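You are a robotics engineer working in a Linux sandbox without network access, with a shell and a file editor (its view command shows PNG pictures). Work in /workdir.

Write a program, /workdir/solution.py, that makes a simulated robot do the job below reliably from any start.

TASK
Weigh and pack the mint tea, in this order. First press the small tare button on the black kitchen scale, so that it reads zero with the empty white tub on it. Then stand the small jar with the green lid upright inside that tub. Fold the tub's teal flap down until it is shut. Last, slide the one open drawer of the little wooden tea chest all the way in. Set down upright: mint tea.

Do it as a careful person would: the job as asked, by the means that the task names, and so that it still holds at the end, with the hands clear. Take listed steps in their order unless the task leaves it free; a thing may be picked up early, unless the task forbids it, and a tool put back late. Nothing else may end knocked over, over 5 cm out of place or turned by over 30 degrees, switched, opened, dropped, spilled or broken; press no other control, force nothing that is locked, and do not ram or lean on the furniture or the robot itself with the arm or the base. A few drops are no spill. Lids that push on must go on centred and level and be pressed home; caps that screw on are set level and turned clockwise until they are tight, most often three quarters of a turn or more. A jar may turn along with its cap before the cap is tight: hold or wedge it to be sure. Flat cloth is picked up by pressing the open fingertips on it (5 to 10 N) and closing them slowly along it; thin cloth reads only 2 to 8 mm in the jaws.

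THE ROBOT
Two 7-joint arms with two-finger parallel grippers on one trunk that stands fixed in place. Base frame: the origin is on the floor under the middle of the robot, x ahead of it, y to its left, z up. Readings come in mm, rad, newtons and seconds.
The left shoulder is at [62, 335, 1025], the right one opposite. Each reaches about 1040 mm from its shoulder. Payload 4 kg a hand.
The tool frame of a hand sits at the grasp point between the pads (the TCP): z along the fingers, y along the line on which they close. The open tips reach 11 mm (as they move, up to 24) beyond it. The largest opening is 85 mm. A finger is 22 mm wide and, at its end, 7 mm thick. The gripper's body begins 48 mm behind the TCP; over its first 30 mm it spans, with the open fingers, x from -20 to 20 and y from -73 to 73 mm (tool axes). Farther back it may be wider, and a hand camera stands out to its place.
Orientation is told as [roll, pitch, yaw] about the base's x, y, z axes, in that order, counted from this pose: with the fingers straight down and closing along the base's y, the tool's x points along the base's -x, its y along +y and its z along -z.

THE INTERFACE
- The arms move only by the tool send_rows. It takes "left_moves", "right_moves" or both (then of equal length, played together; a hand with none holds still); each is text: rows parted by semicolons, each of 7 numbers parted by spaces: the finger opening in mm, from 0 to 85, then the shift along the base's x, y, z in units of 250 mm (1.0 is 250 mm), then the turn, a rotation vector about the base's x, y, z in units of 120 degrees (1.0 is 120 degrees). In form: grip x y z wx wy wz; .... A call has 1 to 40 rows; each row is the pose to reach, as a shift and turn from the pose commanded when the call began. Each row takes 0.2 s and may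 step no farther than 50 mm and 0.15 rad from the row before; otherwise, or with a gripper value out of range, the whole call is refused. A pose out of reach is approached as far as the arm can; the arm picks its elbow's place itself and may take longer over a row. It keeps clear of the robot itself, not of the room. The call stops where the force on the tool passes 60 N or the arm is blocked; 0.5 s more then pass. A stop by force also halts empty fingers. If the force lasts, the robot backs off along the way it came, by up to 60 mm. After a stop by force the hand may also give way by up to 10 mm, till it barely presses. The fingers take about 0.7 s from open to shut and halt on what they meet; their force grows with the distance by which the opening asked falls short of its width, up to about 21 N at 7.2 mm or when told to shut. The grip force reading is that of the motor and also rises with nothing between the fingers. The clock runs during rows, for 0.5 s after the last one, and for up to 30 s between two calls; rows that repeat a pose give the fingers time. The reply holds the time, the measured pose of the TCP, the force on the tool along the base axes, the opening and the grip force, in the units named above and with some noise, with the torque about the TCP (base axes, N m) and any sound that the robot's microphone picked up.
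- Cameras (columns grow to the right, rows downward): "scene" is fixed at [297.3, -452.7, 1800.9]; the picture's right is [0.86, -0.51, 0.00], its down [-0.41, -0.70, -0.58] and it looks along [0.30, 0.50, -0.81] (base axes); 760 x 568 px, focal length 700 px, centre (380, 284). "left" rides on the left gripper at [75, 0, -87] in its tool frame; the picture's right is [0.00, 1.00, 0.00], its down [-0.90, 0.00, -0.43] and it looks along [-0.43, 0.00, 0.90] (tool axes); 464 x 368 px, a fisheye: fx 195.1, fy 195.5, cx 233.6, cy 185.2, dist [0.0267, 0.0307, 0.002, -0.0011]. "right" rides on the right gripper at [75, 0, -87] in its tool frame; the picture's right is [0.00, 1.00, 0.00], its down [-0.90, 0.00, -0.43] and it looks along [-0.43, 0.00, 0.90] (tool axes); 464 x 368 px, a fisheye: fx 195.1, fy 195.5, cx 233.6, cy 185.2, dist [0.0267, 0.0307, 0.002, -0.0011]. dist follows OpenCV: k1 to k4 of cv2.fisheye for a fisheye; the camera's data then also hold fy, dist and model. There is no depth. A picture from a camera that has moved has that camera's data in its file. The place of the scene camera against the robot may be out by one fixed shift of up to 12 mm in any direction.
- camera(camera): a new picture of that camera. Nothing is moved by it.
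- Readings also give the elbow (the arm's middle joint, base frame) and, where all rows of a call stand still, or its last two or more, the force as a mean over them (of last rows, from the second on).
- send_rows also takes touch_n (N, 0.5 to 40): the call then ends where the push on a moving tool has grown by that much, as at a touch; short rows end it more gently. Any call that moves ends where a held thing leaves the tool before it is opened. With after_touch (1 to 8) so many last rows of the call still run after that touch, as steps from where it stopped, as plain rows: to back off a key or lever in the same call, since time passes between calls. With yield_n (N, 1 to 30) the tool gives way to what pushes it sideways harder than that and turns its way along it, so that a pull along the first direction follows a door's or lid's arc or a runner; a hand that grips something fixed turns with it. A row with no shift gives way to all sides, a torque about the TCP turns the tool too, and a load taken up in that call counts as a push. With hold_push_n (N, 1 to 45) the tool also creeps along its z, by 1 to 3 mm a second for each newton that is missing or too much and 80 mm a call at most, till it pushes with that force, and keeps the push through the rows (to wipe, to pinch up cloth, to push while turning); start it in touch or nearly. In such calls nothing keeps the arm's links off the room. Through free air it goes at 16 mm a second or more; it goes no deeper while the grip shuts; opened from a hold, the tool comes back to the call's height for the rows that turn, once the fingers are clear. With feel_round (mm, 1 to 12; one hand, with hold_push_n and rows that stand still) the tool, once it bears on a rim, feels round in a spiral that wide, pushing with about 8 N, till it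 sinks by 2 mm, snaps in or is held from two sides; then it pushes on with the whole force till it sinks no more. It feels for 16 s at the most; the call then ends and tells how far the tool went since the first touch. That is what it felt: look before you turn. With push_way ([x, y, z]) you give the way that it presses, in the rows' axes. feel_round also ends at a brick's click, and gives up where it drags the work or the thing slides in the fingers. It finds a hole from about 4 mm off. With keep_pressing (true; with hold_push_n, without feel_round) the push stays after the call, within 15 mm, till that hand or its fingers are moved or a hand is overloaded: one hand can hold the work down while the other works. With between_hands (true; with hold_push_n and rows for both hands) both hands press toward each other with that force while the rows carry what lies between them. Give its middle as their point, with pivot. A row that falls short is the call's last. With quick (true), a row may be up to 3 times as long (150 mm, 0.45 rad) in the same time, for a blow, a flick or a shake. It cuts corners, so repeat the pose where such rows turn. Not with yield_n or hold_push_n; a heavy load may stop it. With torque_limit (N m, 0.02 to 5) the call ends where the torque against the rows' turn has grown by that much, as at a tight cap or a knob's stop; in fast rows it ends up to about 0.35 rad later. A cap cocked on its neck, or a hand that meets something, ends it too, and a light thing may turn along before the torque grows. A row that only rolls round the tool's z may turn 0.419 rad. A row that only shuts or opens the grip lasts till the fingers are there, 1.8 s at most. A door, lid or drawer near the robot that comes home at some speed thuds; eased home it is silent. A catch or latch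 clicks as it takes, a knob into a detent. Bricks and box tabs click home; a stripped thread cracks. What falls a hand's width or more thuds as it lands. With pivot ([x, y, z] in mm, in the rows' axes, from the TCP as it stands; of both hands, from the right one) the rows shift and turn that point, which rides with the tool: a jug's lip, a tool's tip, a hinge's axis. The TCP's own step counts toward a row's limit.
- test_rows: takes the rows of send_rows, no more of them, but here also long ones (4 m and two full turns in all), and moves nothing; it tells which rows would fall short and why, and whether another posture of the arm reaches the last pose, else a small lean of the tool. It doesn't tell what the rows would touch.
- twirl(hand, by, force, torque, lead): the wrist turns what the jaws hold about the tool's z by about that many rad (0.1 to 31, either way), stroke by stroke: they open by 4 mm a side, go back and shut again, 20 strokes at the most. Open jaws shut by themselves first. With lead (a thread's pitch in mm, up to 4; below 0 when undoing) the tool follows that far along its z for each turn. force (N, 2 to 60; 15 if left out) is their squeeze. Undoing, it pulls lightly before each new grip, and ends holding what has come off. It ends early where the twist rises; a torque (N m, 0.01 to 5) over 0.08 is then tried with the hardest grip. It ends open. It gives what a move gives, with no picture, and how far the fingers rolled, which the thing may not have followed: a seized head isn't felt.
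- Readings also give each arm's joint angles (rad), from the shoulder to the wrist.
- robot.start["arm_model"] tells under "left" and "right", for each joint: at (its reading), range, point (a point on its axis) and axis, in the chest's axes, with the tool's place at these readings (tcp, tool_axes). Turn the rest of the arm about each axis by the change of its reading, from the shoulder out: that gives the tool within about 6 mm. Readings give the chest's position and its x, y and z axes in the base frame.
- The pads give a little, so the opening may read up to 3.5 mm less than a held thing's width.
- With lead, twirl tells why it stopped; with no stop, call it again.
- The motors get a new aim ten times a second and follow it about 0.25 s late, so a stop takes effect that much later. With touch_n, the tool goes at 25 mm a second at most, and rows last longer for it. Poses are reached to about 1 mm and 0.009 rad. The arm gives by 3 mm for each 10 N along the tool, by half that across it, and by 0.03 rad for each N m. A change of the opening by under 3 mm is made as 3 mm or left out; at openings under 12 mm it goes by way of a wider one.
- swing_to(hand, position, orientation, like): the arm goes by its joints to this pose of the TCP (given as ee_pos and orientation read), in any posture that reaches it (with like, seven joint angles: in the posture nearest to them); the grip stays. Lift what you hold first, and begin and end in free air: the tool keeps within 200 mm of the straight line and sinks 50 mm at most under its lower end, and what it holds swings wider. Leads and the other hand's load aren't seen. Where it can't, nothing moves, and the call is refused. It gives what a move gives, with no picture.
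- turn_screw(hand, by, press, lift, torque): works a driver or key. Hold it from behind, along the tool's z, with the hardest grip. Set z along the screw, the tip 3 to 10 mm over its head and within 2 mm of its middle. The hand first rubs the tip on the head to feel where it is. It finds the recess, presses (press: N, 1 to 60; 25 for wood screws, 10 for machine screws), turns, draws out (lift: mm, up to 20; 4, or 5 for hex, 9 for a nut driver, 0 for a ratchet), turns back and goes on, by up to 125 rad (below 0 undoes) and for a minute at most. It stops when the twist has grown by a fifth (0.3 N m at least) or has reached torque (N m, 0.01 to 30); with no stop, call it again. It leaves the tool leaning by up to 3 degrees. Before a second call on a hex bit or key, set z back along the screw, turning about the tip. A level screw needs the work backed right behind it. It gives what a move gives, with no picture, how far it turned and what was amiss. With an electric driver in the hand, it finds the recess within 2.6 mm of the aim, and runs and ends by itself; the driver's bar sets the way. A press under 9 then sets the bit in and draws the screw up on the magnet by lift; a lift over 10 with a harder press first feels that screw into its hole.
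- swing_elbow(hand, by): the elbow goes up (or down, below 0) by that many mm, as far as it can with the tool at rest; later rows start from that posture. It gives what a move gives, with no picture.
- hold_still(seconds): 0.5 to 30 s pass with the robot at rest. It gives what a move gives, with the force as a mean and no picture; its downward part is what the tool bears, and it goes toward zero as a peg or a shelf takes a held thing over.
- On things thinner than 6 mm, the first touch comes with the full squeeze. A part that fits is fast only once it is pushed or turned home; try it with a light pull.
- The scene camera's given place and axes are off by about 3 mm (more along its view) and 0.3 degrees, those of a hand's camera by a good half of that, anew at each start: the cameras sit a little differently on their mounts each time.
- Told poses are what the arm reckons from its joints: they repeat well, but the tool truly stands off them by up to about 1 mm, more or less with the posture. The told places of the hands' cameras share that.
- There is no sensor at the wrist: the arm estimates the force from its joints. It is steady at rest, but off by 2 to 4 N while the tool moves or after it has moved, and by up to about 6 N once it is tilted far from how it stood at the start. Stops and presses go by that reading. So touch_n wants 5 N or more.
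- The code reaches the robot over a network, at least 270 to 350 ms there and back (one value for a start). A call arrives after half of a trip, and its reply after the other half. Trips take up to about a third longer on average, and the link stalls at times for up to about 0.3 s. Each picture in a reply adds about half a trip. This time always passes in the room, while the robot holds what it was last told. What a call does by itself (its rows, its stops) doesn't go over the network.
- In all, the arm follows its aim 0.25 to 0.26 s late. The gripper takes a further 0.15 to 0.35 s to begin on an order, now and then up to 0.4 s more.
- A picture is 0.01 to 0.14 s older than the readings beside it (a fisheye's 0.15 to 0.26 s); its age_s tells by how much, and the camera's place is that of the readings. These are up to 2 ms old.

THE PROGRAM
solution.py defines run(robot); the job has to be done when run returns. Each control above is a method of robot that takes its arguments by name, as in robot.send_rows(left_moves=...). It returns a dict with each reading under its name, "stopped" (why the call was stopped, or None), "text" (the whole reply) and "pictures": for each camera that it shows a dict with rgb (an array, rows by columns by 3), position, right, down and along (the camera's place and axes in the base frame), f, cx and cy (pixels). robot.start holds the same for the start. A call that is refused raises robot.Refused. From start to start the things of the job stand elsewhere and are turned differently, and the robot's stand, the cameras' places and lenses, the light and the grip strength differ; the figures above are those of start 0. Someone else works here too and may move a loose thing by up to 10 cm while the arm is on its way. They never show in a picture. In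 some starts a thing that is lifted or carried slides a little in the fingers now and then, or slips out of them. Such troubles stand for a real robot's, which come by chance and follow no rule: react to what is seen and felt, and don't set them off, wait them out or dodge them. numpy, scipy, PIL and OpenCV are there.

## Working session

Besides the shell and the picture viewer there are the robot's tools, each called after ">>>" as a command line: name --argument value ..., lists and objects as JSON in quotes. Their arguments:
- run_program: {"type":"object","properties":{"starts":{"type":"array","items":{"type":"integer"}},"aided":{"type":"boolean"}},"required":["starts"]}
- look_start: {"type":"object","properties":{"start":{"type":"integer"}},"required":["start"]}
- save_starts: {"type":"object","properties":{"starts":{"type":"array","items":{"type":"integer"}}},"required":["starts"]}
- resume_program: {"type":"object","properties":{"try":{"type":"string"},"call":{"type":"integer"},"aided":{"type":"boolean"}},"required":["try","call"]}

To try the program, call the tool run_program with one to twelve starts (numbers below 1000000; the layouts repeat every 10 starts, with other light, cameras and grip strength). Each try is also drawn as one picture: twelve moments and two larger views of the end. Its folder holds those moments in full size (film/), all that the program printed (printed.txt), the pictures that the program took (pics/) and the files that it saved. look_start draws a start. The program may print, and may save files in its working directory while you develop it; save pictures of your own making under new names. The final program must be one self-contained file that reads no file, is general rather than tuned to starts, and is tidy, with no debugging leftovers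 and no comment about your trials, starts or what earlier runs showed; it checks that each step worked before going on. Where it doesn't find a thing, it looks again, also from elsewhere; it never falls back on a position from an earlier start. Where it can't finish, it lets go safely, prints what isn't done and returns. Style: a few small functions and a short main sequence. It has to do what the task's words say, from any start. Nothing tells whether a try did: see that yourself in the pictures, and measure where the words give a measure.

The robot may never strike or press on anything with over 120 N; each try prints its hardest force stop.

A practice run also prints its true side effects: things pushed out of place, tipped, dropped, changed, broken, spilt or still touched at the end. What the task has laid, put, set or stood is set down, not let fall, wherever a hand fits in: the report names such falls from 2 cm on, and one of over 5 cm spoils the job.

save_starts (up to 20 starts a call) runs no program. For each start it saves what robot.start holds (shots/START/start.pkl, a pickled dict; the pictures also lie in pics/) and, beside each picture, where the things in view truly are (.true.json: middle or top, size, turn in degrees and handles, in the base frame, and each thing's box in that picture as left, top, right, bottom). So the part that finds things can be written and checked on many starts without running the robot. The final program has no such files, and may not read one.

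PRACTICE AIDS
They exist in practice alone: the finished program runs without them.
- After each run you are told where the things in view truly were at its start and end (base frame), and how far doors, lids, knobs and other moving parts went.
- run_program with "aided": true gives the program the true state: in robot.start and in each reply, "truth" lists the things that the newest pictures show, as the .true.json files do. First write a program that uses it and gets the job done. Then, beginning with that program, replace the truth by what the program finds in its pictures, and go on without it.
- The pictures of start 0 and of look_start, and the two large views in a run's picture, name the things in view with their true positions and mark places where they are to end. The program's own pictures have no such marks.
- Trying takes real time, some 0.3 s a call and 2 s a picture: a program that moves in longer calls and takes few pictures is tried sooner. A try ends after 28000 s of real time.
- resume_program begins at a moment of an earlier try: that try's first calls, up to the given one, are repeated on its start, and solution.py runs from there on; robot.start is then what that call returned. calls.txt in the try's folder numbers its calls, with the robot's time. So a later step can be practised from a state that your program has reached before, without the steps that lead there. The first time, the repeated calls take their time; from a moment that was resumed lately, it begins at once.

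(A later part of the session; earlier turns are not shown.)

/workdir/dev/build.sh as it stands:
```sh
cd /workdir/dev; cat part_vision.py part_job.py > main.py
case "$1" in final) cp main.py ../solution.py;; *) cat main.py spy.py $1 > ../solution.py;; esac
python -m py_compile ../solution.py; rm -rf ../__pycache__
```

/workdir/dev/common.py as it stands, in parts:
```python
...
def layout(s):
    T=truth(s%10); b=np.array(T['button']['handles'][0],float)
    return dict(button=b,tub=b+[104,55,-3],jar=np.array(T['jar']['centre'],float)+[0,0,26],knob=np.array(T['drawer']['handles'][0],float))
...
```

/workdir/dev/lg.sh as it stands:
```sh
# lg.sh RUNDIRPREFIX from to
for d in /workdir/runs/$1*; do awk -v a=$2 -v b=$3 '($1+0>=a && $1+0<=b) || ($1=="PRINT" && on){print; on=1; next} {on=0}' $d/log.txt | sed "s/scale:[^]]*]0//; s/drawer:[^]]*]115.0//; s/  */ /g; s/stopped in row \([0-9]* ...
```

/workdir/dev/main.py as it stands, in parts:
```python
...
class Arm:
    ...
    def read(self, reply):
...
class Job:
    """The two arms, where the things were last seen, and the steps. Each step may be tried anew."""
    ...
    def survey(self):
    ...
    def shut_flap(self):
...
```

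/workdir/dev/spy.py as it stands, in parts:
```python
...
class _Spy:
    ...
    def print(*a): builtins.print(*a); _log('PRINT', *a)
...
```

>>> run_program --starts '[100,101,102,103,104,105,106,107,108,109,112,118]'

```text
start 100: the program ran to its end; ended at 162 s after 67 calls; force stops 0; side effects: none; picture: runs/017_start100/film.png
truly, at the start (base frame, mm): kitchen scale tare button middle [489.0, -235.0, 959.0], slid to -0.0 (shut 0.0, open 2.0); mint tea jar middle [662.0, 151.0, 966.0], turned -62.0 degrees; dummy keeper tub top [593.0, -180.0, 961.0], turned 0.0 degrees; dummy keeper lid middle [593.0, -122.0, 1071.0], turned to 105.0 degrees (shut 0.0, open 105.0); mint tea drawer middle [846.0, 50.0, 972.0], slid to 115.0 (shut 0.0, open 115.0); dummy keeper tub middle [593.0, -180.0, 988.0], turned 0.0 degrees; kitchen scale middle [575.0, -180.0, 949.0], turned -90.0 degrees
truly, at the end (base frame, mm): kitchen scale tare button middle [489.0, -235.0, 959.0], slid to -0.0 (shut 0.0, open 2.0); dummy keeper lid middle [595.0, -186.0, 1021.0], turned to -0.0 degrees (shut 0.0, open 105.0); mint tea drawer middle [961.0, 50.0, 972.0], slid to 0.0 (shut 0.0, open 115.0); dummy keeper tub middle [595.0, -180.0, 988.0], turned 0.0 degrees; kitchen scale middle [575.0, -180.0, 949.0], turned -90.0 degrees; mango baby food middle [716.0, 316.0, 995.0], turned -18.0 degrees
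truly, parts that move: kitchen scale tare button slides from 0 (shut) to 2 (open) mm: -0 at the start, -0 to 1.4 on the way, -0 at the end; dummy keeper lid turns from 0 (shut) to 105 (open) degrees: 105 at the start, -0 to 105 on the way, -0 at the end; mint tea drawer slides from 0 (shut) to 115 (open) mm: 115 at the start, -0 to 115 on the way, 0 at the end; baby jar carousel turns from 0 (shut) to 360 (open) degrees: -0 at the start, -0 to -0 on the way, -0 at the end; fennel tea drawer slides from 0 (shut) to 115 (open) mm: 0 at the start, 0 to 0 on the way, 0 at the end; rooibos tea drawer slides from 0 (shut) to 115 (open) mm: 0 at the start, 0 to 0 on the way, 0 at the end; berry tea drawer slides from 0 (shut) to 115 (open) mm: 0 at the start, 0 to 0 on the way, 0 at the end; vegetable top drawer slides from 0 (shut) to 420 (open) mm: 0 at the start, 0 to 0 on the way, 0 at the end
All done.

start 101: the program ran to its end; ended at 176 s after 67 calls; force stops 0; side effects: none; picture: runs/017_start101/film.png
truly, at the start (base frame, mm): kitchen scale tare button middle [594.0, -127.0, 959.0], slid to -0.0 (shut 0.0, open 2.0); mint tea jar middle [766.0, 144.0, 966.0], turned 147.0 degrees; dummy keeper tub top [698.0, -72.0, 961.0], turned 0.0 degrees; dummy keeper lid middle [698.0, -14.0, 1071.0], turned to 105.0 degrees (shut 0.0, open 105.0); mint tea drawer middle [846.0, 50.0, 972.0], slid to 115.0 (shut 0.0, open 115.0); dummy keeper tub middle [698.0, -72.0, 988.0], turned 0.0 degrees; kitchen scale middle [680.0, -72.0, 949.0], turned -90.0 degrees
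truly, at the end (base frame, mm): kitchen scale tare button middle [594.0, -127.0, 959.0], slid to -0.0 (shut 0.0, open 2.0); dummy keeper lid middle [698.0, -78.0, 1021.0], turned to -0.0 degrees (shut 0.0, open 105.0); mint tea drawer middle [961.0, 50.0, 972.0], slid to 0.0 (shut 0.0, open 115.0); mango baby food middle [716.0, 316.0, 995.0], turned -18.0 degrees
truly, parts that move: kitchen scale tare button slides from 0 (shut) to 2 (open) mm: -0 at the start, -0 to 0.7 on the way, -0 at the end; dummy keeper lid turns from 0 (shut) to 105 (open) degrees: 105 at the start, -0 to 105 on the way, -0 at the end; mint tea drawer slides from 0 (shut) to 115 (open) mm: 115 at the start, -0 to 115 on the way, 0 at the end; baby jar carousel turns from 0 (shut) to 360 (open) degrees: -0 at the start, -0 to -0 on the way, -0 at the end; berry tea drawer slides from 0 (shut) to 115 (open) mm: 0 at the start, 0 to 0 on the way, 0 at the end; fennel tea drawer slides from 0 (shut) to 115 (open) mm: 0 at the start, 0 to 0 on the way, 0 at the end; camomile tea drawer slides from 0 (shut) to 115 (open) mm: 0 at the start, 0 to 0 on the way, 0 at the end; alarm battery flap turns from 0 (shut) to 150 (open) degrees: 0 at the start, 0 to 0 on the way, 0 at the end
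All done.

start 102: the program ran to its end; ended at 177 s after 70 calls; force stops 0; side effects: none; picture: runs/017_start102/film.png
truly, at the start (base frame, mm): kitchen scale tare button middle [644.0, -9.0, 959.0], slid to -0.0 (shut 0.0, open 2.0); mint tea jar middle [571.0, 374.0, 966.0], turned 58.0 degrees; dummy keeper lid middle [748.0, 104.0, 1071.0], turned to 105.0 degrees (shut 0.0, open 105.0); mint tea drawer middle [896.0, 150.0, 972.0], slid to 115.0 (shut 0.0, open 115.0)
truly, at the end (base frame, mm): kitchen scale tare button middle [644.0, -9.0, 959.0], slid to -0.0 (shut 0.0, open 2.0); dummy keeper tub top [772.0, 57.0, 961.0], turned 3.0 degrees; dummy keeper lid middle [773.0, 51.0, 1021.0], turned to -0.0 degrees (shut 0.0, open 105.0); mint tea drawer middle [1011.0, 150.0, 972.0], slid to 0.0 (shut 0.0, open 115.0)
truly, parts that move: kitchen scale tare button slides from 0 (shut) to 2 (open) mm: -0 at the start, -0 to 1 on the way, -0 at the end; dummy keeper lid turns from 0 (shut) to 105 (open) degrees: 105 at the start, -0 to 105 on the way, -0 at the end; mint tea drawer slides from 0 (shut) to 115 (open) mm: 115 at the start, -0 to 115 on the way, 0 at the end; baby jar carousel turns from 0 (shut) to 360 (open) degrees: -0 at the start, -0 to -0 on the way, -0 at the end; berry tea drawer slides from 0 (shut) to 115 (open) mm: 0 at the start, 0 to 0 on the way, 0 at the end; fennel tea drawer slides from 0 (shut) to 115 (open) mm: 0 at the start, 0 to 0 on the way, 0 at the end; camomile tea drawer slides from 0 (shut) to 115 (open) mm: 0 at the start, 0 to 0 on the way, 0 at the end; vegetable top drawer slides from 0 (shut) to 420 (open) mm: 0 at the start, 0 to 0 on the way, 0 at the end
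All done.

start 103: the program ran to its end; ended at 182 s after 77 calls; force stops 1, the hardest at 60 N; side effects: none; picture: runs/017_start103/film.png
truly, at the start (base frame, mm): kitchen scale tare button middle [538.0, -185.0, 959.0], slid to -0.0 (shut 0.0, open 2.0); mint tea jar middle [767.0, 3.0, 966.0], turned 67.0 degrees; dummy keeper lid middle [642.0, -72.0, 1071.0], turned to 105.0 degrees (shut 0.0, open 105.0); mint tea drawer middle [846.0, 100.0, 972.0], slid to 115.0 (shut 0.0, open 115.0); dummy keeper tub middle [642.0, -130.0, 988.0], turned 0.0 degrees; kitchen scale middle [624.0, -130.0, 949.0], turned -90.0 degrees
truly, at the end (base frame, mm): kitchen scale tare button middle [538.0, -185.0, 959.0], slid to -0.0 (shut 0.0, open 2.0); dummy keeper tub top [643.0, -129.0, 961.0], turned 0.0 degrees; dummy keeper lid middle [643.0, -135.0, 1021.0], turned to -0.0 degrees (shut 0.0, open 105.0); mint tea drawer middle [961.0, 100.0, 972.0], slid to 0.0 (shut 0.0, open 115.0); dummy keeper tub middle [643.0, -129.0, 988.0], turned 0.0 degrees; kitchen scale middle [624.0, -130.0, 949.0], turned -90.0 degrees; mango baby food middle [716.0, 366.0, 995.0], turned -18.0 degrees; baby jar carousel middle [740.0, 440.0, 969.0], turned to -0.0 degrees (shut 0.0, open 360.0)
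truly, parts that move: kitchen scale tare button slides from 0 (shut) to 2 (open) mm: -0 at the start, -0 to 1.3 on the way, -0 at the end; dummy keeper lid turns from 0 (shut) to 105 (open) degrees: 105 at the start, -0 to 105 on the way, -0 at the end; mint tea drawer slides from 0 (shut) to 115 (open) mm: 115 at the start, -0 to 115 on the way, 0 at the end; baby jar carousel turns from 0 (shut) to 360 (open) degrees: -0 at the start, -0 to -0 on the way, -0 at the end; berry tea drawer slides from 0 (shut) to 115 (open) mm: 0 at the start, 0 to 0 on the way, 0 at the end; fennel tea drawer slides from 0 (shut) to 115 (open) mm: 0 at the start, 0 to 0 on the way, 0 at the end; camomile tea drawer slides from 0 (shut) to 115 (open) mm: 0 at the start, 0 to 0 on the way, 0 at the end; alarm battery flap turns from 0 (shut) to 150 (open) degrees: 0 at the start, 0 to 0 on the way, 0 at the end
pack_jar: the jar is not in the fingers
All done.

start 104: the program ran to its end; ended at 343 s after 174 calls; force stops 0; side effects: tea jar tipped; picture: runs/017_start104/film.png
truly, at the start (base frame, mm): kitchen scale tare button middle [594.0, -225.0, 959.0], slid to -0.0 (shut 0.0, open 2.0); mint tea jar middle [767.0, 48.0, 966.0], turned 138.0 degrees; dummy keeper tub top [698.0, -170.0, 961.0], turned 0.0 degrees; dummy keeper lid middle [698.0, -112.0, 1071.0], turned to 105.0 degrees (shut 0.0, open 105.0); mint tea drawer middle [846.0, 100.0, 972.0], slid to 115.0 (shut 0.0, open 115.0); dummy keeper tub middle [698.0, -170.0, 988.0], turned 0.0 degrees; kitchen scale middle [680.0, -170.0, 949.0], turned -90.0 degrees
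truly, at the end (base frame, mm): kitchen scale tare button middle [594.0, -225.0, 959.0], slid to -0.0 (shut 0.0, open 2.0); mint tea jar middle [757.0, -36.0, 964.0], turned -145.0 degrees; dummy keeper tub top [698.0, -170.0, 961.0], turned 0.0 degrees; dummy keeper lid middle [698.0, -112.0, 1071.0], turned to 105.0 degrees (shut 0.0, open 105.0); mint tea drawer middle [846.0, 100.0, 972.0], slid to 115.0 (shut 0.0, open 115.0); mango baby food middle [716.0, 366.0, 995.0], turned -18.0 degrees; dummy keeper tub middle [698.0, -170.0, 988.0], turned 0.0 degrees; kitchen scale middle [680.0, -170.0, 949.0], turned -90.0 degrees; baby jar carousel middle [740.0, 440.0, 969.0], turned to -0.0 degrees (shut 0.0, open 360.0)
truly, parts that move: kitchen scale tare button slides from 0 (shut) to 2 (open) mm: -0 at the start, -0 to 1.4 on the way, -0 at the end; dummy keeper lid turns from 0 (shut) to 105 (open) degrees: 105 at the start, 105 to 105 on the way, 105 at the end; mint tea drawer slides from 0 (shut) to 115 (open) mm: 115 at the start, 115 to 115 on the way, 115 at the end; baby jar carousel turns from 0 (shut) to 360 (open) degrees: -0 at the start, -0 to -0 on the way, -0 at the end; berry tea drawer slides from 0 (shut) to 115 (open) mm: 0 at the start, 0 to 0 on the way, 0 at the end; alarm battery flap turns from 0 (shut) to 150 (open) degrees: 0 at the start, 0 to 0 on the way, 0 at the end; camomile tea drawer slides from 0 (shut) to 115 (open) mm: 0 at the start, 0 to 0 on the way, 0 at the end; fennel tea drawer slides from 0 (shut) to 115 (open) mm: 0 at the start, 0 to 0 on the way, 0 at the end
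pack_jar: the jar is not in the fingers
pack_jar: no upright jar is to be seen
pack_jar: no upright jar is to be seen
pack_jar: no upright jar is to be seen
pack_jar: no upright jar is to be seen
pack_jar: no upright jar is to be seen
Not done: stand the jar in the tub, shut the flap, shut the drawer

start 105: the program ran to its end; ended at 169 s after 72 calls; force stops 0; side effects: none; picture: runs/017_start105/film.png
truly, at the start (base frame, mm): kitchen scale tare button middle [627.0, -185.0, 959.0], slid to -0.0 (shut 0.0, open 2.0); mint tea jar middle [544.0, -51.0, 966.0], turned -158.0 degrees; dummy keeper tub top [731.0, -130.0, 961.0], turned 0.0 degrees; dummy keeper lid middle [731.0, -72.0, 1071.0], turned to 105.0 degrees (shut 0.0, open 105.0); mint tea drawer middle [846.0, 100.0, 972.0], slid to 115.0 (shut 0.0, open 115.0)
truly, at the end (base frame, mm): kitchen scale tare button middle [627.0, -185.0, 959.0], slid to -0.0 (shut 0.0, open 2.0); mint tea jar middle [730.0, -130.0, 988.0], turned -84.0 degrees; dummy keeper tub top [731.0, -131.0, 961.0], turned 0.0 degrees; dummy keeper lid middle [731.0, -137.0, 1021.0], turned to -0.0 degrees (shut 0.0, open 105.0); mint tea drawer middle [961.0, 100.0, 972.0], slid to 0.0 (shut 0.0, open 115.0); mango baby food middle [716.0, 366.0, 995.0], turned -18.0 degrees; baby jar carousel middle [740.0, 440.0, 969.0], turned to -0.0 degrees (shut 0.0, open 360.0)
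truly, parts that move: kitchen scale tare button slides from 0 (shut) to 2 (open) mm: -0 at the start, -0 to 1.1 on the way, -0 at the end; dummy keeper lid turns from 0 (shut) to 105 (open) degrees: 105 at the start, -0 to 105 on the way, -0 at the end; mint tea drawer slides from 0 (shut) to 115 (open) mm: 115 at the start, -0 to 115 on the way, 0 at the end; baby jar carousel turns from 0 (shut) to 360 (open) degrees: -0 at the start, -0 to -0 on the way, -0 at the end; berry tea drawer slides from 0 (shut) to 115 (open) mm: 0 at the start, 0 to 0 on the way, 0 at the end; alarm battery flap turns from 0 (shut) to 150 (open) degrees: 0 at the start, 0 to 0 on the way, 0 at the end; camomile tea drawer slides from 0 (shut) to 115 (open) mm: 0 at the start, 0 to 0 on the way, 0 at the end; fennel tea drawer slides from 0 (shut) to 115 (open) mm: 0 at the start, 0 to 0 on the way, 0 at the end
All done.

start 106: the program ran to its end; ended at 167 s after 69 calls; force stops 0; side effects: none; picture: runs/017_start106/film.png
truly, at the start (base frame, mm): kitchen scale tare button middle [697.0, -235.0, 959.0], slid to -0.0 (shut 0.0, open 2.0); mint tea jar middle [566.0, 130.0, 966.0], turned 97.0 degrees; dummy keeper tub top [801.0, -180.0, 961.0], turned 0.0 degrees; dummy keeper lid middle [801.0, -122.0, 1071.0], turned to 105.0 degrees (shut 0.0, open 105.0); mint tea drawer middle [846.0, 50.0, 972.0], slid to 115.0 (shut 0.0, open 115.0)
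truly, at the end (base frame, mm): kitchen scale tare button middle [697.0, -235.0, 959.0], slid to -0.0 (shut 0.0, open 2.0); mint tea jar middle [800.0, -180.0, 988.0], turned 147.0 degrees; dummy keeper tub top [801.0, -180.0, 961.0], turned 0.0 degrees; dummy keeper lid middle [802.0, -186.0, 1021.0], turned to -0.0 degrees (shut 0.0, open 105.0); mint tea drawer middle [961.0, 50.0, 972.0], slid to 0.0 (shut 0.0, open 115.0); mango baby food middle [716.0, 316.0, 995.0], turned -18.0 degrees
truly, parts that move: kitchen scale tare button slides from 0 (shut) to 2 (open) mm: -0 at the start, -0 to 1.1 on the way, -0 at the end; dummy keeper lid turns from 0 (shut) to 105 (open) degrees: 105 at the start, -0 to 105 on the way, -0 at the end; mint tea drawer slides from 0 (shut) to 115 (open) mm: 115 at the start, -0 to 115 on the way, 0 at the end; baby jar carousel turns from 0 (shut) to 360 (open) degrees: -0 at the start, -0 to -0 on the way, -0 at the end; alarm battery flap turns from 0 (shut) to 150 (open) degrees: 0 at the start, 0 to 0 on the way, 0 at the end; berry tea drawer slides from 0 (shut) to 115 (open) mm: 0 at the start, 0 to 0 on the way, 0 at the end; camomile tea drawer slides from 0 (shut) to 115 (open) mm: 0 at the start, 0 to 0 on the way, 0 at the end; fennel tea drawer slides from 0 (shut) to 115 (open) mm: 0 at the start, 0 to 0 on the way, 0 at the end
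tare: it is out of reach
All done.

start 107: the program ran to its end; ended at 170 s after 70 calls; force stops 0; side effects: none; picture: runs/017_start107/film.png
truly, at the start (base frame, mm): kitchen scale tare button middle [511.0, -185.0, 959.0], slid to -0.0 (shut 0.0, open 2.0); mint tea jar middle [714.0, 127.0, 966.0], turned -178.0 degrees; dummy keeper tub top [615.0, -130.0, 961.0], turned 0.0 degrees; dummy keeper lid middle [615.0, -72.0, 1071.0], turned to 105.0 degrees (shut 0.0, open 105.0); mint tea drawer middle [846.0, 100.0, 972.0], slid to 115.0 (shut 0.0, open 115.0); dummy keeper tub middle [615.0, -130.0, 988.0], turned 0.0 degrees; kitchen scale middle [597.0, -130.0, 949.0], turned -90.0 degrees
truly, at the end (base frame, mm): kitchen scale tare button middle [511.0, -185.0, 959.0], slid to -0.0 (shut 0.0, open 2.0); dummy keeper lid middle [615.0, -136.0, 1021.0], turned to -0.0 degrees (shut 0.0, open 105.0); mint tea drawer middle [961.0, 100.0, 972.0], slid to 0.0 (shut 0.0, open 115.0); dummy keeper tub middle [615.0, -130.0, 988.0], turned 0.0 degrees; kitchen scale middle [597.0, -130.0, 949.0], turned -90.0 degrees; mango baby food middle [716.0, 366.0, 995.0], turned -18.0 degrees; baby jar carousel middle [740.0, 440.0, 969.0], turned to -0.0 degrees (shut 0.0, open 360.0)
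truly, parts that move: kitchen scale tare button slides from 0 (shut) to 2 (open) mm: -0 at the start, -0 to 1.5 on the way, -0 at the end; dummy keeper lid turns from 0 (shut) to 105 (open) degrees: 105 at the start, -0 to 105 on the way, -0 at the end; mint tea drawer slides from 0 (shut) to 115 (open) mm: 115 at the start, -0 to 115 on the way, 0 at the end; baby jar carousel turns from 0 (shut) to 360 (open) degrees: -0 at the start, -0 to -0 on the way, -0 at the end; fennel tea drawer slides from 0 (shut) to 115 (open) mm: 0 at the start, 0 to 0 on the way, 0 at the end; berry tea drawer slides from 0 (shut) to 115 (open) mm: 0 at the start, 0 to 0 on the way, 0 at the end; rooibos tea drawer slides from 0 (shut) to 115 (open) mm: 0 at the start, 0 to 0 on the way, 0 at the end; breakfast tea drawer slides from 0 (shut) to 115 (open) mm: 0 at the start, 0 to 0 on the way, 0 at the end
All done.

start 108: the program ran to its end; ended at 161 s after 62 calls; force stops 0; side effects: none; picture: runs/017_start108/film.png
truly, at the start (base frame, mm): kitchen scale tare button middle [512.0, -185.0, 959.0], slid to -0.0 (shut 0.0, open 2.0); mint tea jar middle [521.0, 224.0, 966.0], turned -102.0 degrees; dummy keeper tub top [616.0, -130.0, 961.0], turned 0.0 degrees; dummy keeper lid middle [616.0, -72.0, 1071.0], turned to 105.0 degrees (shut 0.0, open 105.0); mint tea drawer middle [846.0, 100.0, 972.0], slid to 115.0 (shut 0.0, open 115.0); dummy keeper tub middle [616.0, -130.0, 988.0], turned 0.0 degrees; kitchen scale middle [598.0, -130.0, 949.0], turned -90.0 degrees
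truly, at the end (base frame, mm): kitchen scale tare button middle [512.0, -185.0, 959.0], slid to -0.0 (shut 0.0, open 2.0); dummy keeper lid middle [617.0, -136.0, 1021.0], turned to -0.0 degrees (shut 0.0, open 105.0); mint tea drawer middle [961.0, 100.0, 972.0], slid to 0.0 (shut 0.0, open 115.0); dummy keeper tub middle [617.0, -130.0, 988.0], turned 0.0 degrees; kitchen scale middle [598.0, -130.0, 949.0], turned -90.0 degrees; mango baby food middle [716.0, 366.0, 995.0], turned -18.0 degrees; baby jar carousel middle [740.0, 440.0, 969.0], turned to -0.0 degrees (shut 0.0, open 360.0)
truly, parts that move: kitchen scale tare button slides from 0 (shut) to 2 (open) mm: -0 at the start, -0 to 1.2 on the way, -0 at the end; dummy keeper lid turns from 0 (shut) to 105 (open) degrees: 105 at the start, -0 to 105 on the way, -0 at the end; mint tea drawer slides from 0 (shut) to 115 (open) mm: 115 at the start, -0 to 115 on the way, 0 at the end; baby jar carousel turns from 0 (shut) to 360 (open) degrees: -0 at the start, -0 to -0 on the way, -0 at the end; vegetable top drawer slides from 0 (shut) to 420 (open) mm: 0 at the start, 0 to 0 on the way, 0 at the end; rooibos tea drawer slides from 0 (shut) to 115 (open) mm: 0 at the start, 0 to 0 on the way, 0 at the end; breakfast tea drawer slides from 0 (shut) to 115 (open) mm: 0 at the start, 0 to 0 on the way, 0 at the end; berry tea drawer slides from 0 (shut) to 115 (open) mm: 0 at the start, 0 to 0 on the way, 0 at the end
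All done.

start 109: the program ran to its end; ended at 181 s after 71 calls; force stops 0; side effects: none; picture: runs/017_start109/film.png
truly, at the start (base frame, mm): kitchen scale tare button middle [644.0, -162.0, 959.0], slid to -0.0 (shut 0.0, open 2.0); mint tea jar middle [561.0, 119.0, 966.0], turned 89.0 degrees; dummy keeper tub top [748.0, -107.0, 961.0], turned 0.0 degrees; dummy keeper lid middle [748.0, -49.0, 1071.0], turned to 105.0 degrees (shut 0.0, open 105.0); mint tea drawer middle [896.0, 50.0, 972.0], slid to 115.0 (shut 0.0, open 115.0)
truly, at the end (base frame, mm): kitchen scale tare button middle [644.0, -162.0, 959.0], slid to -0.0 (shut 0.0, open 2.0); dummy keeper lid middle [749.0, -113.0, 1021.0], turned to -0.0 degrees (shut 0.0, open 105.0); mint tea drawer middle [1011.0, 50.0, 972.0], slid to 0.0 (shut 0.0, open 115.0)
truly, parts that move: kitchen scale tare button slides from 0 (shut) to 2 (open) mm: -0 at the start, -0 to 1.3 on the way, -0 at the end; dummy keeper lid turns from 0 (shut) to 105 (open) degrees: 105 at the start, -0 to 105 on the way, -0 at the end; mint tea drawer slides from 0 (shut) to 115 (open) mm: 115 at the start, -0 to 115 on the way, 0 at the end; baby jar carousel turns from 0 (shut) to 360 (open) degrees: -0 at the start, -0 to -0 on the way, -0 at the end; berry tea drawer slides from 0 (shut) to 115 (open) mm: 0 at the start, 0 to 0 on the way, 0 at the end; fennel tea drawer slides from 0 (shut) to 115 (open) mm: 0 at the start, 0 to 0 on the way, 0 at the end; camomile tea drawer slides from 0 (shut) to 115 (open) mm: 0 at the start, 0 to 0 on the way, 0 at the end; alarm battery flap turns from 0 (shut) to 150 (open) degrees: 0 at the start, 0 to 0 on the way, 0 at the end
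pack_jar: the jar is not where it was
All done.

start 112: the program ran to its end; ended at 277 s after 106 calls; force stops 0; side effects: none; picture: runs/017_start112/film.png
truly, at the start (base frame, mm): kitchen scale tare button middle [644.0, -9.0, 959.0], slid to -0.0 (shut 0.0, open 2.0); mint tea jar middle [571.0, 374.0, 966.0], turned 58.0 degrees; dummy keeper lid middle [748.0, 104.0, 1071.0], turned to 105.0 degrees (shut 0.0, open 105.0); mint tea drawer middle [896.0, 150.0, 972.0], slid to 115.0 (shut 0.0, open 115.0)
truly, at the end (base frame, mm): kitchen scale tare button middle [644.0, -9.0, 959.0], slid to -0.0 (shut 0.0, open 2.0); dummy keeper tub top [748.0, 46.0, 961.0], turned 0.0 degrees; dummy keeper lid middle [748.0, 40.0, 1021.0], turned to -0.0 degrees (shut 0.0, open 105.0); mint tea drawer middle [1011.0, 150.0, 972.0], slid to 0.0 (shut 0.0, open 115.0)
truly, parts that move: kitchen scale tare button slides from 0 (shut) to 2 (open) mm: -0 at the start, -0 to 1.5 on the way, -0 at the end; dummy keeper lid turns from 0 (shut) to 105 (open) degrees: 105 at the start, -0 to 105 on the way, -0 at the end; mint tea drawer slides from 0 (shut) to 115 (open) mm: 115 at the start, -0 to 115 on the way, 0 at the end; baby jar carousel turns from 0 (shut) to 360 (open) degrees: -0 at the start, -0 to -0 on the way, -0 at the end; berry tea drawer slides from 0 (shut) to 115 (open) mm: 0 at the start, 0 to 0 on the way, 0 at the end; fennel tea drawer slides from 0 (shut) to 115 (open) mm: 0 at the start, 0 to 0 on the way, 0 at the end; camomile tea drawer slides from 0 (shut) to 115 (open) mm: 0 at the start, 0 to 0 on the way, 0 at the end; vegetable top drawer slides from 0 (shut) to 420 (open) mm: 0 at the start,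 0 to 0 on the way, 0 at the end
pack_jar: the jar is not between the fingers
pack_jar: the jar is not in the fingers
All done.

start 118: the program ran to its end; ended at 160 s after 63 calls; force stops 0; side effects: none; picture: runs/017_start118/film.png
truly, at the start (base frame, mm): kitchen scale tare button middle [512.0, -185.0, 959.0], slid to -0.0 (shut 0.0, open 2.0); mint tea jar middle [521.0, 224.0, 966.0], turned -102.0 degrees; dummy keeper lid middle [616.0, -72.0, 1071.0], turned to 105.0 degrees (shut 0.0, open 105.0); mint tea drawer middle [846.0, 100.0, 972.0], slid to 115.0 (shut 0.0, open 115.0); dummy keeper tub middle [616.0, -130.0, 988.0], turned 0.0 degrees; kitchen scale middle [598.0, -130.0, 949.0], turned -90.0 degrees
truly, at the end (base frame, mm): kitchen scale tare button middle [512.0, -185.0, 959.0], slid to -0.0 (shut 0.0, open 2.0); dummy keeper lid middle [616.0, -136.0, 1021.0], turned to -0.0 degrees (shut 0.0, open 105.0); mint tea drawer middle [961.0, 100.0, 972.0], slid to 0.0 (shut 0.0, open 115.0); dummy keeper tub middle [616.0, -130.0, 988.0], turned 0.0 degrees; kitchen scale middle [598.0, -130.0, 949.0], turned -90.0 degrees; mango baby food middle [716.0, 366.0, 995.0], turned -18.0 degrees; baby jar carousel middle [740.0, 440.0, 969.0], turned to -0.0 degrees (shut 0.0, open 360.0)
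truly, parts that move: kitchen scale tare button slides from 0 (shut) to 2 (open) mm: -0 at the start, -0 to 1.4 on the way, -0 at the end; dummy keeper lid turns from 0 (shut) to 105 (open) degrees: 105 at the start, -0 to 105 on the way, -0 at the end; mint tea drawer slides from 0 (shut) to 115 (open) mm: 115 at the start, -0 to 115 on the way, 0 at the end; baby jar carousel turns from 0 (shut) to 360 (open) degrees: -0 at the start, -0 to -0 on the way, -0 at the end; vegetable top drawer slides from 0 (shut) to 420 (open) mm: 0 at the start, 0 to 0 on the way, 0 at the end; rooibos tea drawer slides from 0 (shut) to 115 (open) mm: 0 at the start, 0 to 0 on the way, 0 at the end; breakfast tea drawer slides from 0 (shut) to 115 (open) mm: 0 at the start, 0 to 0 on the way, 0 at the end; berry tea drawer slides from 0 (shut) to 115 (open) mm: 0 at the start, 0 to 0 on the way, 0 at the end
All done.
```

```bash
cd /workdir/dev && f(){ bash lg.sh $1 $2 $3 300 | sed 's/ q \[.*//; s/; the commanded[^]]*//' | cut -c1-190; echo; }; f 017_start103 28 34; grep -B3 -A1 "60\|stopped in" ../runs/017_start103/log.txt | grep flap | tail -8 | sed 's/ q \[.*//' | cut -c1-230; echo; f 017_start104 28 35; f 017_start112 24 62 | grep -v PIC; f 017_start102 42 60
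```

```text
28 63.8 feel<take_jar<into_tub r [767.2,0.2,992.9] h-0 t30 F [1.5,-0.3,-0.1] g 68.3
29 PIC 11 right take_jar<into_tub 
30 66.3 set_grip<take_jar<into_tub r [767.1,0.4,994.0] h0 t30 F [1.2,0.9,-0.7] g 47.6
31 68.0 carry<into_tub r [765.9,-1.5,1070.9] h0 t30 F [0.2,0.7,-0.6] g 12.8 ['stopped in row 5 (right hand): the held thing left the tool]
32 69.8 wait<check_hold<carry<into_tub r [765.9,-1.5,1070.9] h0 t30 F [0.8,1.6,-0.7] g 0.0
PRINT pack_jar: the jar is not in the fingers
33 73.7 tr<look_down<tub_views r [571.9,-172.9,1209.4] h9 t32 F [-0.4,1.7,-0.5] g 0.0
34 75.7 set_grip<look_down<tub_views r [572.3,-172.6,1208.9] h9 t32 F [0.2,1.4,-0.7] g 85.2

57 125.0 move<travel<shut_flap r [624.2,-28.6,1158.4] h0 t50 F [1.8,2.7,-0.8] g 0.0  
58 133.8 move<shut_flap r [631.6,-171.9,1060.9] h0 t50 F [0.8,3.1,0.9] g 0.0  
59 136.6 feel<press<shut_flap r [630.8,-171.0,1050.4] h-0 t50 F [0.2,1.4,1.4] g 0.0 ["stopped in row 10 (right hand): f changed by as much as was asked; the commanded pose now lies on the row's line,as far along as "] 
60 137.8 press<shut_flap r [630.7,-170.8,1049.9] h0 t50 F [0.5,1.4,5.4] g 0.0  
61 139.0 press<shut_flap r [631.0,-170.9,1049.8] h-0 t50 F [0.3,1.2,7.0] g 0.0  
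62 140.2 press<shut_flap r [631.0,-171.1,1049.3] h0 t50 F [-0.5,2.0,9.7] g 0.0  
63 141.6 press<shut_flap r [631.3,-171.2,1046.9] h0 t50 F [1.2,2.3,1.5] g 0.0 ['heard: click','stopped in row 2 (right hand): f passed its limit at 60 N (the readings are from after the stop); the commanded pose is now the me'] 
64 143.2 move<shut_flap r [630.9,-171.6,1107.2] h0 t50 F [1.3,1.3,-1.4] g 0.0  

28 64.3 feel<take_jar<into_tub r [769.1,51.1,993.1] h40 t30 F [0.6,-2.2,1.4] g 68.0
29 PIC 11 right take_jar<into_tub 
30 66.6 set_grip<take_jar<into_tub r [769.1,51.3,994.2] h40 t30 F [0.7,-2.2,1.3] g 47.2
31 69.3 carry<into_tub r [727.3,23.6,1123.7] h40 t30 F [1.7,-1.3,0.7] g 17.2 ['heard: thud','stopped in row 10 (right hand): the held thing left the tool]
32 71.1 wait<check_hold<carry<into_tub r [727.4,23.8,1123.7] h40 t30 F [1.4,-1.3,0.9] g 0.0
PRINT pack_jar: the jar is not in the fingers
33 74.5 tr<look_down<tub_views r [631.2,-208.0,1205.4] h6 t32 F [0.5,-0.4,1.2] g 0.0
34 76.1 set_grip<look_down<tub_views r [631.0,-208.0,1205.3] h6 t32 F [0.4,-1.0,1.5] g 85.2
35 PIC 12 right look_down<tub_views 

25 62.8 tr<take_jar<into_tub r [566.6,367.2,1062.2] h30 t45 F [-0.6,1.5,3.1] g 68.4
27 64.7 move<take_jar<into_tub r [570.2,374.1,1029.1] h30 t45 F [-1.2,-0.4,3.7] g 68.4
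28 67.3 feel<take_jar<into_tub r [569.3,374.6,993.0] h30 t45 F [0.7,0.3,5.3] g 68.4
PRINT pack_jar: the jar is not between the fingers
30 73.1 tr<look_down<tub_views r [678.0,6.1,1208.6] h15 t32 F [0.4,0.6,0.6] g 68.4
31 74.7 set_grip<look_down<tub_views r [678.4,7.2,1209.0] h14 t32 F [-0.2,-0.6,-0.1] g 85.2
33 79.0 tr<look_down<see_jar r [486.7,228.4,1208.3] h27 t32 F [-1.4,-2.9,0.6] g 85.2
35 87.0 move<rest<travel<take_jar<bring_nearer r [379.7,-350.8,1208.6] h-0 t25 F [-0.2,0.7,1.4] g 85.2
36 90.9 tr<take_jar<bring_nearer l [588.1,453.6,1058.1] h0 t20 F [-1.7,-1.8,-0.6] g 68.4
38 92.8 move<take_jar<bring_nearer l [585.3,453.6,1022.5] h0 t20 F [-1.5,1.7,0.5] g 68.4
39 95.1 feel<take_jar<bring_nearer l [586.0,453.4,988.6] h-0 t20 F [-1.4,-1.2,1.1] g 68.4
41 97.3 set_grip<take_jar<bring_nearer l [586.1,453.8,989.6] h-0 t20 F [-1.7,-2.0,0.8] g 48.0
42 99.3 carry<stand_jar<bring_nearer l [586.1,453.8,1058.4] h-0 t20 F [-0.8,-1.6,-0.4] g 20.0 ['stopped in row 5 (left hand): the held thing left the tool]
43 101.2 wait<check_hold<carry<stand_jar<bring_nearer r [380.0,-350.3,1208.6] h-0 t25 F [-1.0,-1.1,1.1] g 85.2
PRINT pack_jar: the jar is not in the fingers
44 105.0 move<rest<travel<look_down<tub_views l [380.2,520.0,1208.8] h-0 t25 F [-1.1,-1.4,0.7] g 0.0
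45 109.7 tr<look_down<tub_views r [678.2,6.7,1208.5] h15 t32 F [-0.1,-0.7,0.8] g 85.2
47 114.7 move<rest<travel<look_down<see_jar r [379.8,-349.2,1208.3] h-0 t25 F [1.1,0.2,1.4] g 85.2
48 117.5 tr<look_down<see_jar l [585.9,453.7,1208.1] h6 t32 F [-1.1,-2.7,1.0] g 0.0
49 119.1 set_grip<look_down<see_jar l [585.5,454.1,1208.3] h7 t32 F [-1.3,-2.0,1.0] g 85.2
51 125.5 tr<take_jar<bring_nearer l [584.6,448.2,1058.3] h0 t20 F [-1.7,-1.1,-0.1] g 68.4
53 127.4 move<take_jar<bring_nearer l [582.3,448.6,1023.2] h-0 t20 F [-0.7,-0.4,0.3] g 68.4
54 129.7 feel<take_jar<bring_nearer l [583.2,448.3,988.0] h-0 t20 F [-2.4,0.1,0.7] g 68.4
56 132.3 set_grip<take_jar<bring_nearer l [583.1,448.2,988.4] h-0 t20 F [-2.6,0.5,0.8] g 48.0
57 137.6 carry<stand_jar<bring_nearer l [643.7,258.7,1028.2] h0 t20 F [-2.5,-1.8,0.4] g 48.0
58 139.0 feel<lower_jar<stand_jar<bring_nearer l [643.9,259.3,1012.8] h-0 t20 F [-1.6,-0.7,0.1] g 48.0
59 143.3 feel<lower_jar<stand_jar<bring_nearer l [643.7,258.4,988.6] h-0 t20 F [-2.4,-2.0,0.1] g 48.0 ["touch17]
60 144.8 set_grip<let_go<stand_jar<bring_nearer l [643.7,258.4,988.5] h-0 t20 F [-2.3,-2.0,0.0] g 54.8
61 146.7 move<let_go<stand_jar<bring_nearer l [643.9,258.1,1048.4] h-0 t20 F [-1.3,-1.6,-1.4] g 54.8
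62 151.6 move<rest<travel<look_down<tub_views l [380.4,519.6,1208.5] h0 t25 F [-0.9,-1.7,-1.1] g 54.8

42 PIC 14 right look_down<tub_views<shut_flap 
43 100.8 move<rest<travel<shut_flap r [380.4,-349.8,1206.9] h0 t25 F [1.9,1.4,-0.6] g 85.1
44 105.6 tr<shut_flap l [728.7,148.4,1159.9] h-0 t50 F [-1.0,-0.8,2.2] g 0.0
45 114.4 move<shut_flap l [736.1,8.9,1061.5] h0 t50 F [-0.9,-0.3,2.0] g 0.0
46 117.1 feel<press<shut_flap l [736.3,7.9,1051.5] h0 t50 F [-0.9,1.1,4.0] g 0.0 ["touch10]
47 118.3 press<shut_flap l [736.4,7.7,1051.3] h0 t50 F [-0.2,1.1,5.1] g 0.0
48 119.6 press<shut_flap l [736.3,8.0,1050.8] h0 t50 F [-0.5,0.9,6.7] g 0.0
49 120.8 press<shut_flap l [736.3,8.0,1050.6] h0 t50 F [-0.9,1.1,8.4] g 0.0
50 122.0 press<shut_flap l [736.3,8.0,1050.4] h0 t51 F [-1.4,0.7,9.9] g 0.0
51 123.2 press<shut_flap l [736.3,7.9,1050.2] h1 t51 F [-1.9,0.7,10.8] g 0.0
52 124.4 press<shut_flap l [736.4,7.8,1050.0] h1 t51 F [-2.5,1.0,12.8] g 0.0
53 125.6 press<shut_flap l [736.6,7.5,1049.7] h0 t51 F [-2.8,1.4,15.5] g 0.0
54 126.8 press<shut_flap l [736.8,7.8,1049.4] h1 t51 F [-1.5,1.6,16.6] g 0.0
55 128.0 press<shut_flap l [736.7,7.7,1049.2] h1 t51 F [-2.5,1.2,18.4] g 0.0
56 129.2 press<shut_flap l [736.9,5.6,1046.4] h1 t51 F [-2.0,-0.5,18.2] g 0.0 ['heard: click']
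57 130.8 move<shut_flap l [735.9,8.2,1089.9] h0 t50 F [0.0,0.9,2.0] g 0.0
58 136.8 move<rest<travel<look_down<tub_views<shut_flap l [380.1,520.4,1207.4] h0 t25 F [1.3,-0.1,0.2] g 0.0
59 141.4 tr<look_down<tub_views<shut_flap r [677.5,5.8,1206.8] h15 t32 F [2.7,1.9,-1.4] g 85.1
60 PIC 15 right look_down<tub_views<shut_flap 
```

```bash
cd /workdir/dev && cat > x_peek.py <<'E'

def _run(robot):
    r = robot.camera(camera='scene')
    print([(t['name'], t['centre'], t.get('now'), t.get('tilt')) for t in r['truth'] if t['name'].startswith(('dummy', 'mint tea jar', 'kitchen scale')) and 'top' not in t])
E
bash build.sh x_peek.py
```

```text
(no output)
```

>>> resume_program --try "017_start102" --call 55 --aided true

```text
start 102: the program ran to its end; ended at 129 s after 1 calls; force stops 0; side effects: cotton tub lid is still touched; picture: runs/018_start102/film.png
truly, at the start (base frame, mm): kitchen scale tare button middle [644.0, -9.0, 959.0], slid to -0.0 (shut 0.0, open 2.0); mint tea jar middle [571.0, 374.0, 966.0], turned 58.0 degrees; dummy keeper lid middle [748.0, 104.0, 1071.0], turned to 105.0 degrees (shut 0.0, open 105.0); mint tea drawer middle [896.0, 150.0, 972.0], slid to 115.0 (shut 0.0, open 115.0)
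truly, at the end (base frame, mm): kitchen scale tare button middle [644.0, -9.0, 959.0], slid to -0.0 (shut 0.0, open 2.0); dummy keeper tub top [748.0, 45.0, 961.0], turned 0.0 degrees; dummy keeper lid middle [749.0, 39.0, 1023.0], turned to 1.6 degrees (shut 0.0, open 105.0); mint tea drawer middle [896.0, 150.0, 972.0], slid to 115.0 (shut 0.0, open 115.0); dummy keeper tub middle [748.0, 45.0, 988.0], turned 0.0 degrees; kitchen scale middle [730.0, 46.0, 949.0], turned -90.0 degrees; used tea mug middle [950.0, -91.0, 986.0], turned -90.0 degrees; berry tea jar middle [1000.0, 48.0, 1062.0], turned -85.0 degrees; camomile tea jar middle [1000.0, 48.0, 979.0], turned -88.0 degrees; berry tea drawer middle [1011.0, 48.0, 1055.0], slid to 0.0 (shut 0.0, open 115.0); camomile tea drawer middle [1011.0, 48.0, 972.0], slid to 0.0 (shut 0.0, open 115.0); fennel tea jar middle [1000.0, 150.0, 1062.0], turned -105.0 degrees; fennel tea drawer middle [1011.0, 150.0, 1055.0], slid to 0.0 (shut 0.0, open 115.0); used beaker middle [950.0, -224.0, 985.0], turned -90.0 degrees; pine tea chest middle [1040.0, 150.0, 1027.0], turned -90.0 degrees; breakfast tea jar middle [1000.0, 252.0, 979.0], turned -98.0 degrees
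truly, parts that move: kitchen scale tare button slides from 0 (shut) to 2 (open) mm: -0 at the start, -0 to 1 on the way, -0 at the end; dummy keeper lid turns from 0 (shut) to 105 (open) degrees: 105 at the start, 1.6 to 105 on the way, 1.6 at the end; mint tea drawer slides from 0 (shut) to 115 (open) mm: 115 at the start, 115 to 115 on the way, 115 at the end; baby jar carousel turns from 0 (shut) to 360 (open) degrees: -0 at the start, -0 to -0 on the way, -0 at the end; berry tea drawer slides from 0 (shut) to 115 (open) mm: 0 at the start, 0 to 0 on the way, 0 at the end; fennel tea drawer slides from 0 (shut) to 115 (open) mm: 0 at the start, 0 to 0 on the way, 0 at the end; camomile tea drawer slides from 0 (shut) to 115 (open) mm: 0 at the start, 0 to 0 on the way, 0 at the end; rooibos tea drawer slides from 0 (shut) to 115 (open) mm: 0 at the start, 0 to 0 on the way, 0 at the end
[('kitchen scale tare button', [644.0, -9.0, 959.0], -0.0, None), ('mint tea jar', [748.0, 51.0, 988.0], None, 0), ('dummy keeper lid', [748.0, 39.0, 1023.0], 1.6, None), ('dummy keeper tub', [748.0, 45.0, 988.0], None, 0), ('kitchen scale', [730.0, 46.0, 949.0], None, 0)]
```

>>> resume_program --try "017_start102" --call 56 --aided true

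```text
start 102: the program ran to its end; ended at 130 s after 1 calls; force stops 0; side effects: cotton tub lid is still touched; picture: runs/019_start102/film.png
truly, at the start (base frame, mm): kitchen scale tare button middle [644.0, -9.0, 959.0], slid to -0.0 (shut 0.0, open 2.0); mint tea jar middle [571.0, 374.0, 966.0], turned 58.0 degrees; dummy keeper lid middle [748.0, 104.0, 1071.0], turned to 105.0 degrees (shut 0.0, open 105.0); mint tea drawer middle [896.0, 150.0, 972.0], slid to 115.0 (shut 0.0, open 115.0)
truly, at the end (base frame, mm): kitchen scale tare button middle [644.0, -9.0, 959.0], slid to -0.0 (shut 0.0, open 2.0); dummy keeper tub top [774.0, 59.0, 963.0], turned 4.0 degrees; dummy keeper lid middle [774.0, 49.0, 1023.0], turned to -0.0 degrees (shut 0.0, open 105.0); mint tea drawer middle [896.0, 150.0, 972.0], slid to 115.0 (shut 0.0, open 115.0); dummy keeper tub middle [774.0, 57.0, 990.0], turned 4.0 degrees; kitchen scale middle [730.0, 46.0, 949.0], turned -90.0 degrees; used tea mug middle [950.0, -91.0, 986.0], turned -90.0 degrees; berry tea jar middle [1000.0, 48.0, 1062.0], turned -85.0 degrees; camomile tea jar middle [1000.0, 48.0, 979.0], turned -88.0 degrees; berry tea drawer middle [1011.0, 48.0, 1055.0], slid to 0.0 (shut 0.0, open 115.0); camomile tea drawer middle [1011.0, 48.0, 972.0], slid to 0.0 (shut 0.0, open 115.0); fennel tea jar middle [1000.0, 150.0, 1062.0], turned -105.0 degrees; fennel tea drawer middle [1011.0, 150.0, 1055.0], slid to 0.0 (shut 0.0, open 115.0); used beaker middle [950.0, -224.0, 985.0], turned -90.0 degrees; berry tea jar middle [1062.0, 48.0, 1062.0], turned -99.0 degrees; pine tea chest middle [1040.0, 150.0, 1027.0], turned -90.0 degrees
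truly, parts that move: kitchen scale tare button slides from 0 (shut) to 2 (open) mm: -0 at the start, -0 to -0 on the way, -0 at the end; dummy keeper lid turns from 0 (shut) to 105 (open) degrees: 105 at the start, -0 to 105 on the way, -0 at the end; mint tea drawer slides from 0 (shut) to 115 (open) mm: 115 at the start, 115 to 115 on the way, 115 at the end; berry tea drawer slides from 0 (shut) to 115 (open) mm: 0 at the start, 0 to 0 on the way, 0 at the end; camomile tea drawer slides from 0 (shut) to 115 (open) mm: 0 at the start, 0 to 0 on the way, 0 at the end; fennel tea drawer slides from 0 (shut) to 115 (open) mm: 0 at the start, 0 to 0 on the way, 0 at the end
[('kitchen scale tare button', [644.0, -9.0, 959.0], -0.0, None), ('dummy keeper lid', [774.0, 49.0, 1023.0], -0.0, None), ('dummy keeper tub', [774.0, 57.0, 990.0], None, 4), ('kitchen scale', [730.0, 46.0, 949.0], None, 0)]
```

```bash
cd /workdir/dev && python - <<'E'
import glob,re
for d in sorted(glob.glob('/workdir/runs/01[34567]_*'),key=lambda d:int(d.split('start')[-1])):
    L=[l for l in open(d+'/log.txt').read().split('\n') if 'press<shut_flap' in l]
    if len(L)<2: continue
    F=[eval(re.search(r'F (\[[^]]*\])',l).group(1))[2] for l in L]
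    side=re.search(r' ([lr]) \[',L[0]).group(1)
    print(d.split('/')[-1].replace('_start',':'),side,len(L),F[-2],'STOP' if '60 N' in L[-1] else '',end=' | ')
E
grep "shut_flap" ../runs/017_start10[0269]/log.txt | grep "move<shut" | sed 's/.*start//; s/F .* q/q/'
```

```text
016:0 r 6 9.2  | 016:3 r 6 14.8  | 013:15 r 7 11.1  | 016:15 r 6 10.7  | 013:16 r 9 13.2  | 016:17 r 5 7.4  | 013:17 r 5 7.5  | 015:20 r 4 5.9  | 014:21 l 11 18.2  | 014:22 l 7 11.1  | 014:23 r 7 13.2  | 014:24 r 5 8.2  | 014:25 r 7 10.2  | 015:26 r 5 7.6  | 016:26 r 5 6.2  | 014:26 r 4 6.8  | 014:27 r 5 8.7  | 014:29 r 10 15.2  | 015:30 r 7 13.7  | 015:31 l 10 12.6  | 015:32 l 5 8.1  | 015:33 r 7 13.7  | 015:34 r 9 16.3  | 015:36 r 6 12.2  | 015:37 r 4 7.2  | 017:100 r 8 16.1  | 017:101 l 7 11.1  | 017:102 l 11 18.4  | 017:103 r 5 9.7 STOP | 017:105 r 8 11.2  | 017:106 r 9 12.6  | 017:107 r 6 10.1  | 017:108 r 3 6.4  | 017:109 r 6 4.6  | 017:112 l 5 6.1  | 017:118 r 4 4.4  | 100/log.txt:45 110.7 move<shut_flap r [583.6,-219.4,1062.2] h-0 t50 q [0.4,0.1,0.1,2.1,1.2,0.3,-1.4]
100/log.txt:54 123.7 move<shut_flap r [583.5,-218.6,1096.2] h0 t50 q [0.4,0.1,0.0,2.0,0.9,0.4,-1.1]
102/log.txt:45 114.4 move<shut_flap l [736.1,8.9,1061.5] h0 t50 q [0.8,0.6,0.2,1.3,0.6,0.6,-1.0]
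102/log.txt:57 130.8 move<shut_flap l [735.9,8.2,1089.9] h0 t50 q [0.8,0.6,0.2,1.2,0.6,0.7,-1.0]
106/log.txt:46 112.5 move<shut_flap r [789.5,-219.9,1062.3] h0 t50 q [0.3,0.5,0.1,1.4,0.4,0.3,-0.6]
106/log.txt:56 126.9 move<shut_flap r [788.9,-219.6,1094.0] h0 t50 q [0.2,0.5,0.0,1.4,0.4,0.4,-0.5]
109/log.txt:51 125.4 move<shut_flap r [738.3,-145.6,1062.3] h0 t50 q [0.6,0.5,0.2,1.5,0.5,0.3,-0.8]
109/log.txt:58 136.5 move<shut_flap r [738.5,-146.1,1102.1] h0 t50 q [0.5,0.4,0.2,1.5,0.5,0.5,-0.7]
```

```bash
cd /workdir/dev && cat > x_fl.py <<'E'

def _run(robot):
    job = Job(robot); job.survey(); job.shut_flap()
E
cat > flsum.py <<'E'
import glob,re,sys
from common import layout
for d in sorted(glob.glob(f'/workdir/runs/{sys.argv[1]}_*'),key=lambda d:int(d.split('start')[-1])):
    A=open(d+'/log.txt').read().split('\n'); L=[l for l in A if 'press<shut_flap' in l]; s=int(d.split('start')[-1])
    F=[eval(re.search(r'F (\[[^]]*\])',l).group(1))[2] for l in L]
    t=[re.search(r'tub:(\[[^]]*\])',l) for l in A if 'PIC' in l and 'tub:' in l][-1]
    print(s,re.search(r' ([lr]) \[',L[0]).group(1),len(L),F[-2:],'STOP' if '60 N' in ''.join(L) else '',[int(x) for x in (eval(t.group(1))-layout(s)['tub'])[:2]],end=' | ')
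E
bash build.sh x_fl.py
```

```text
(no output)
```

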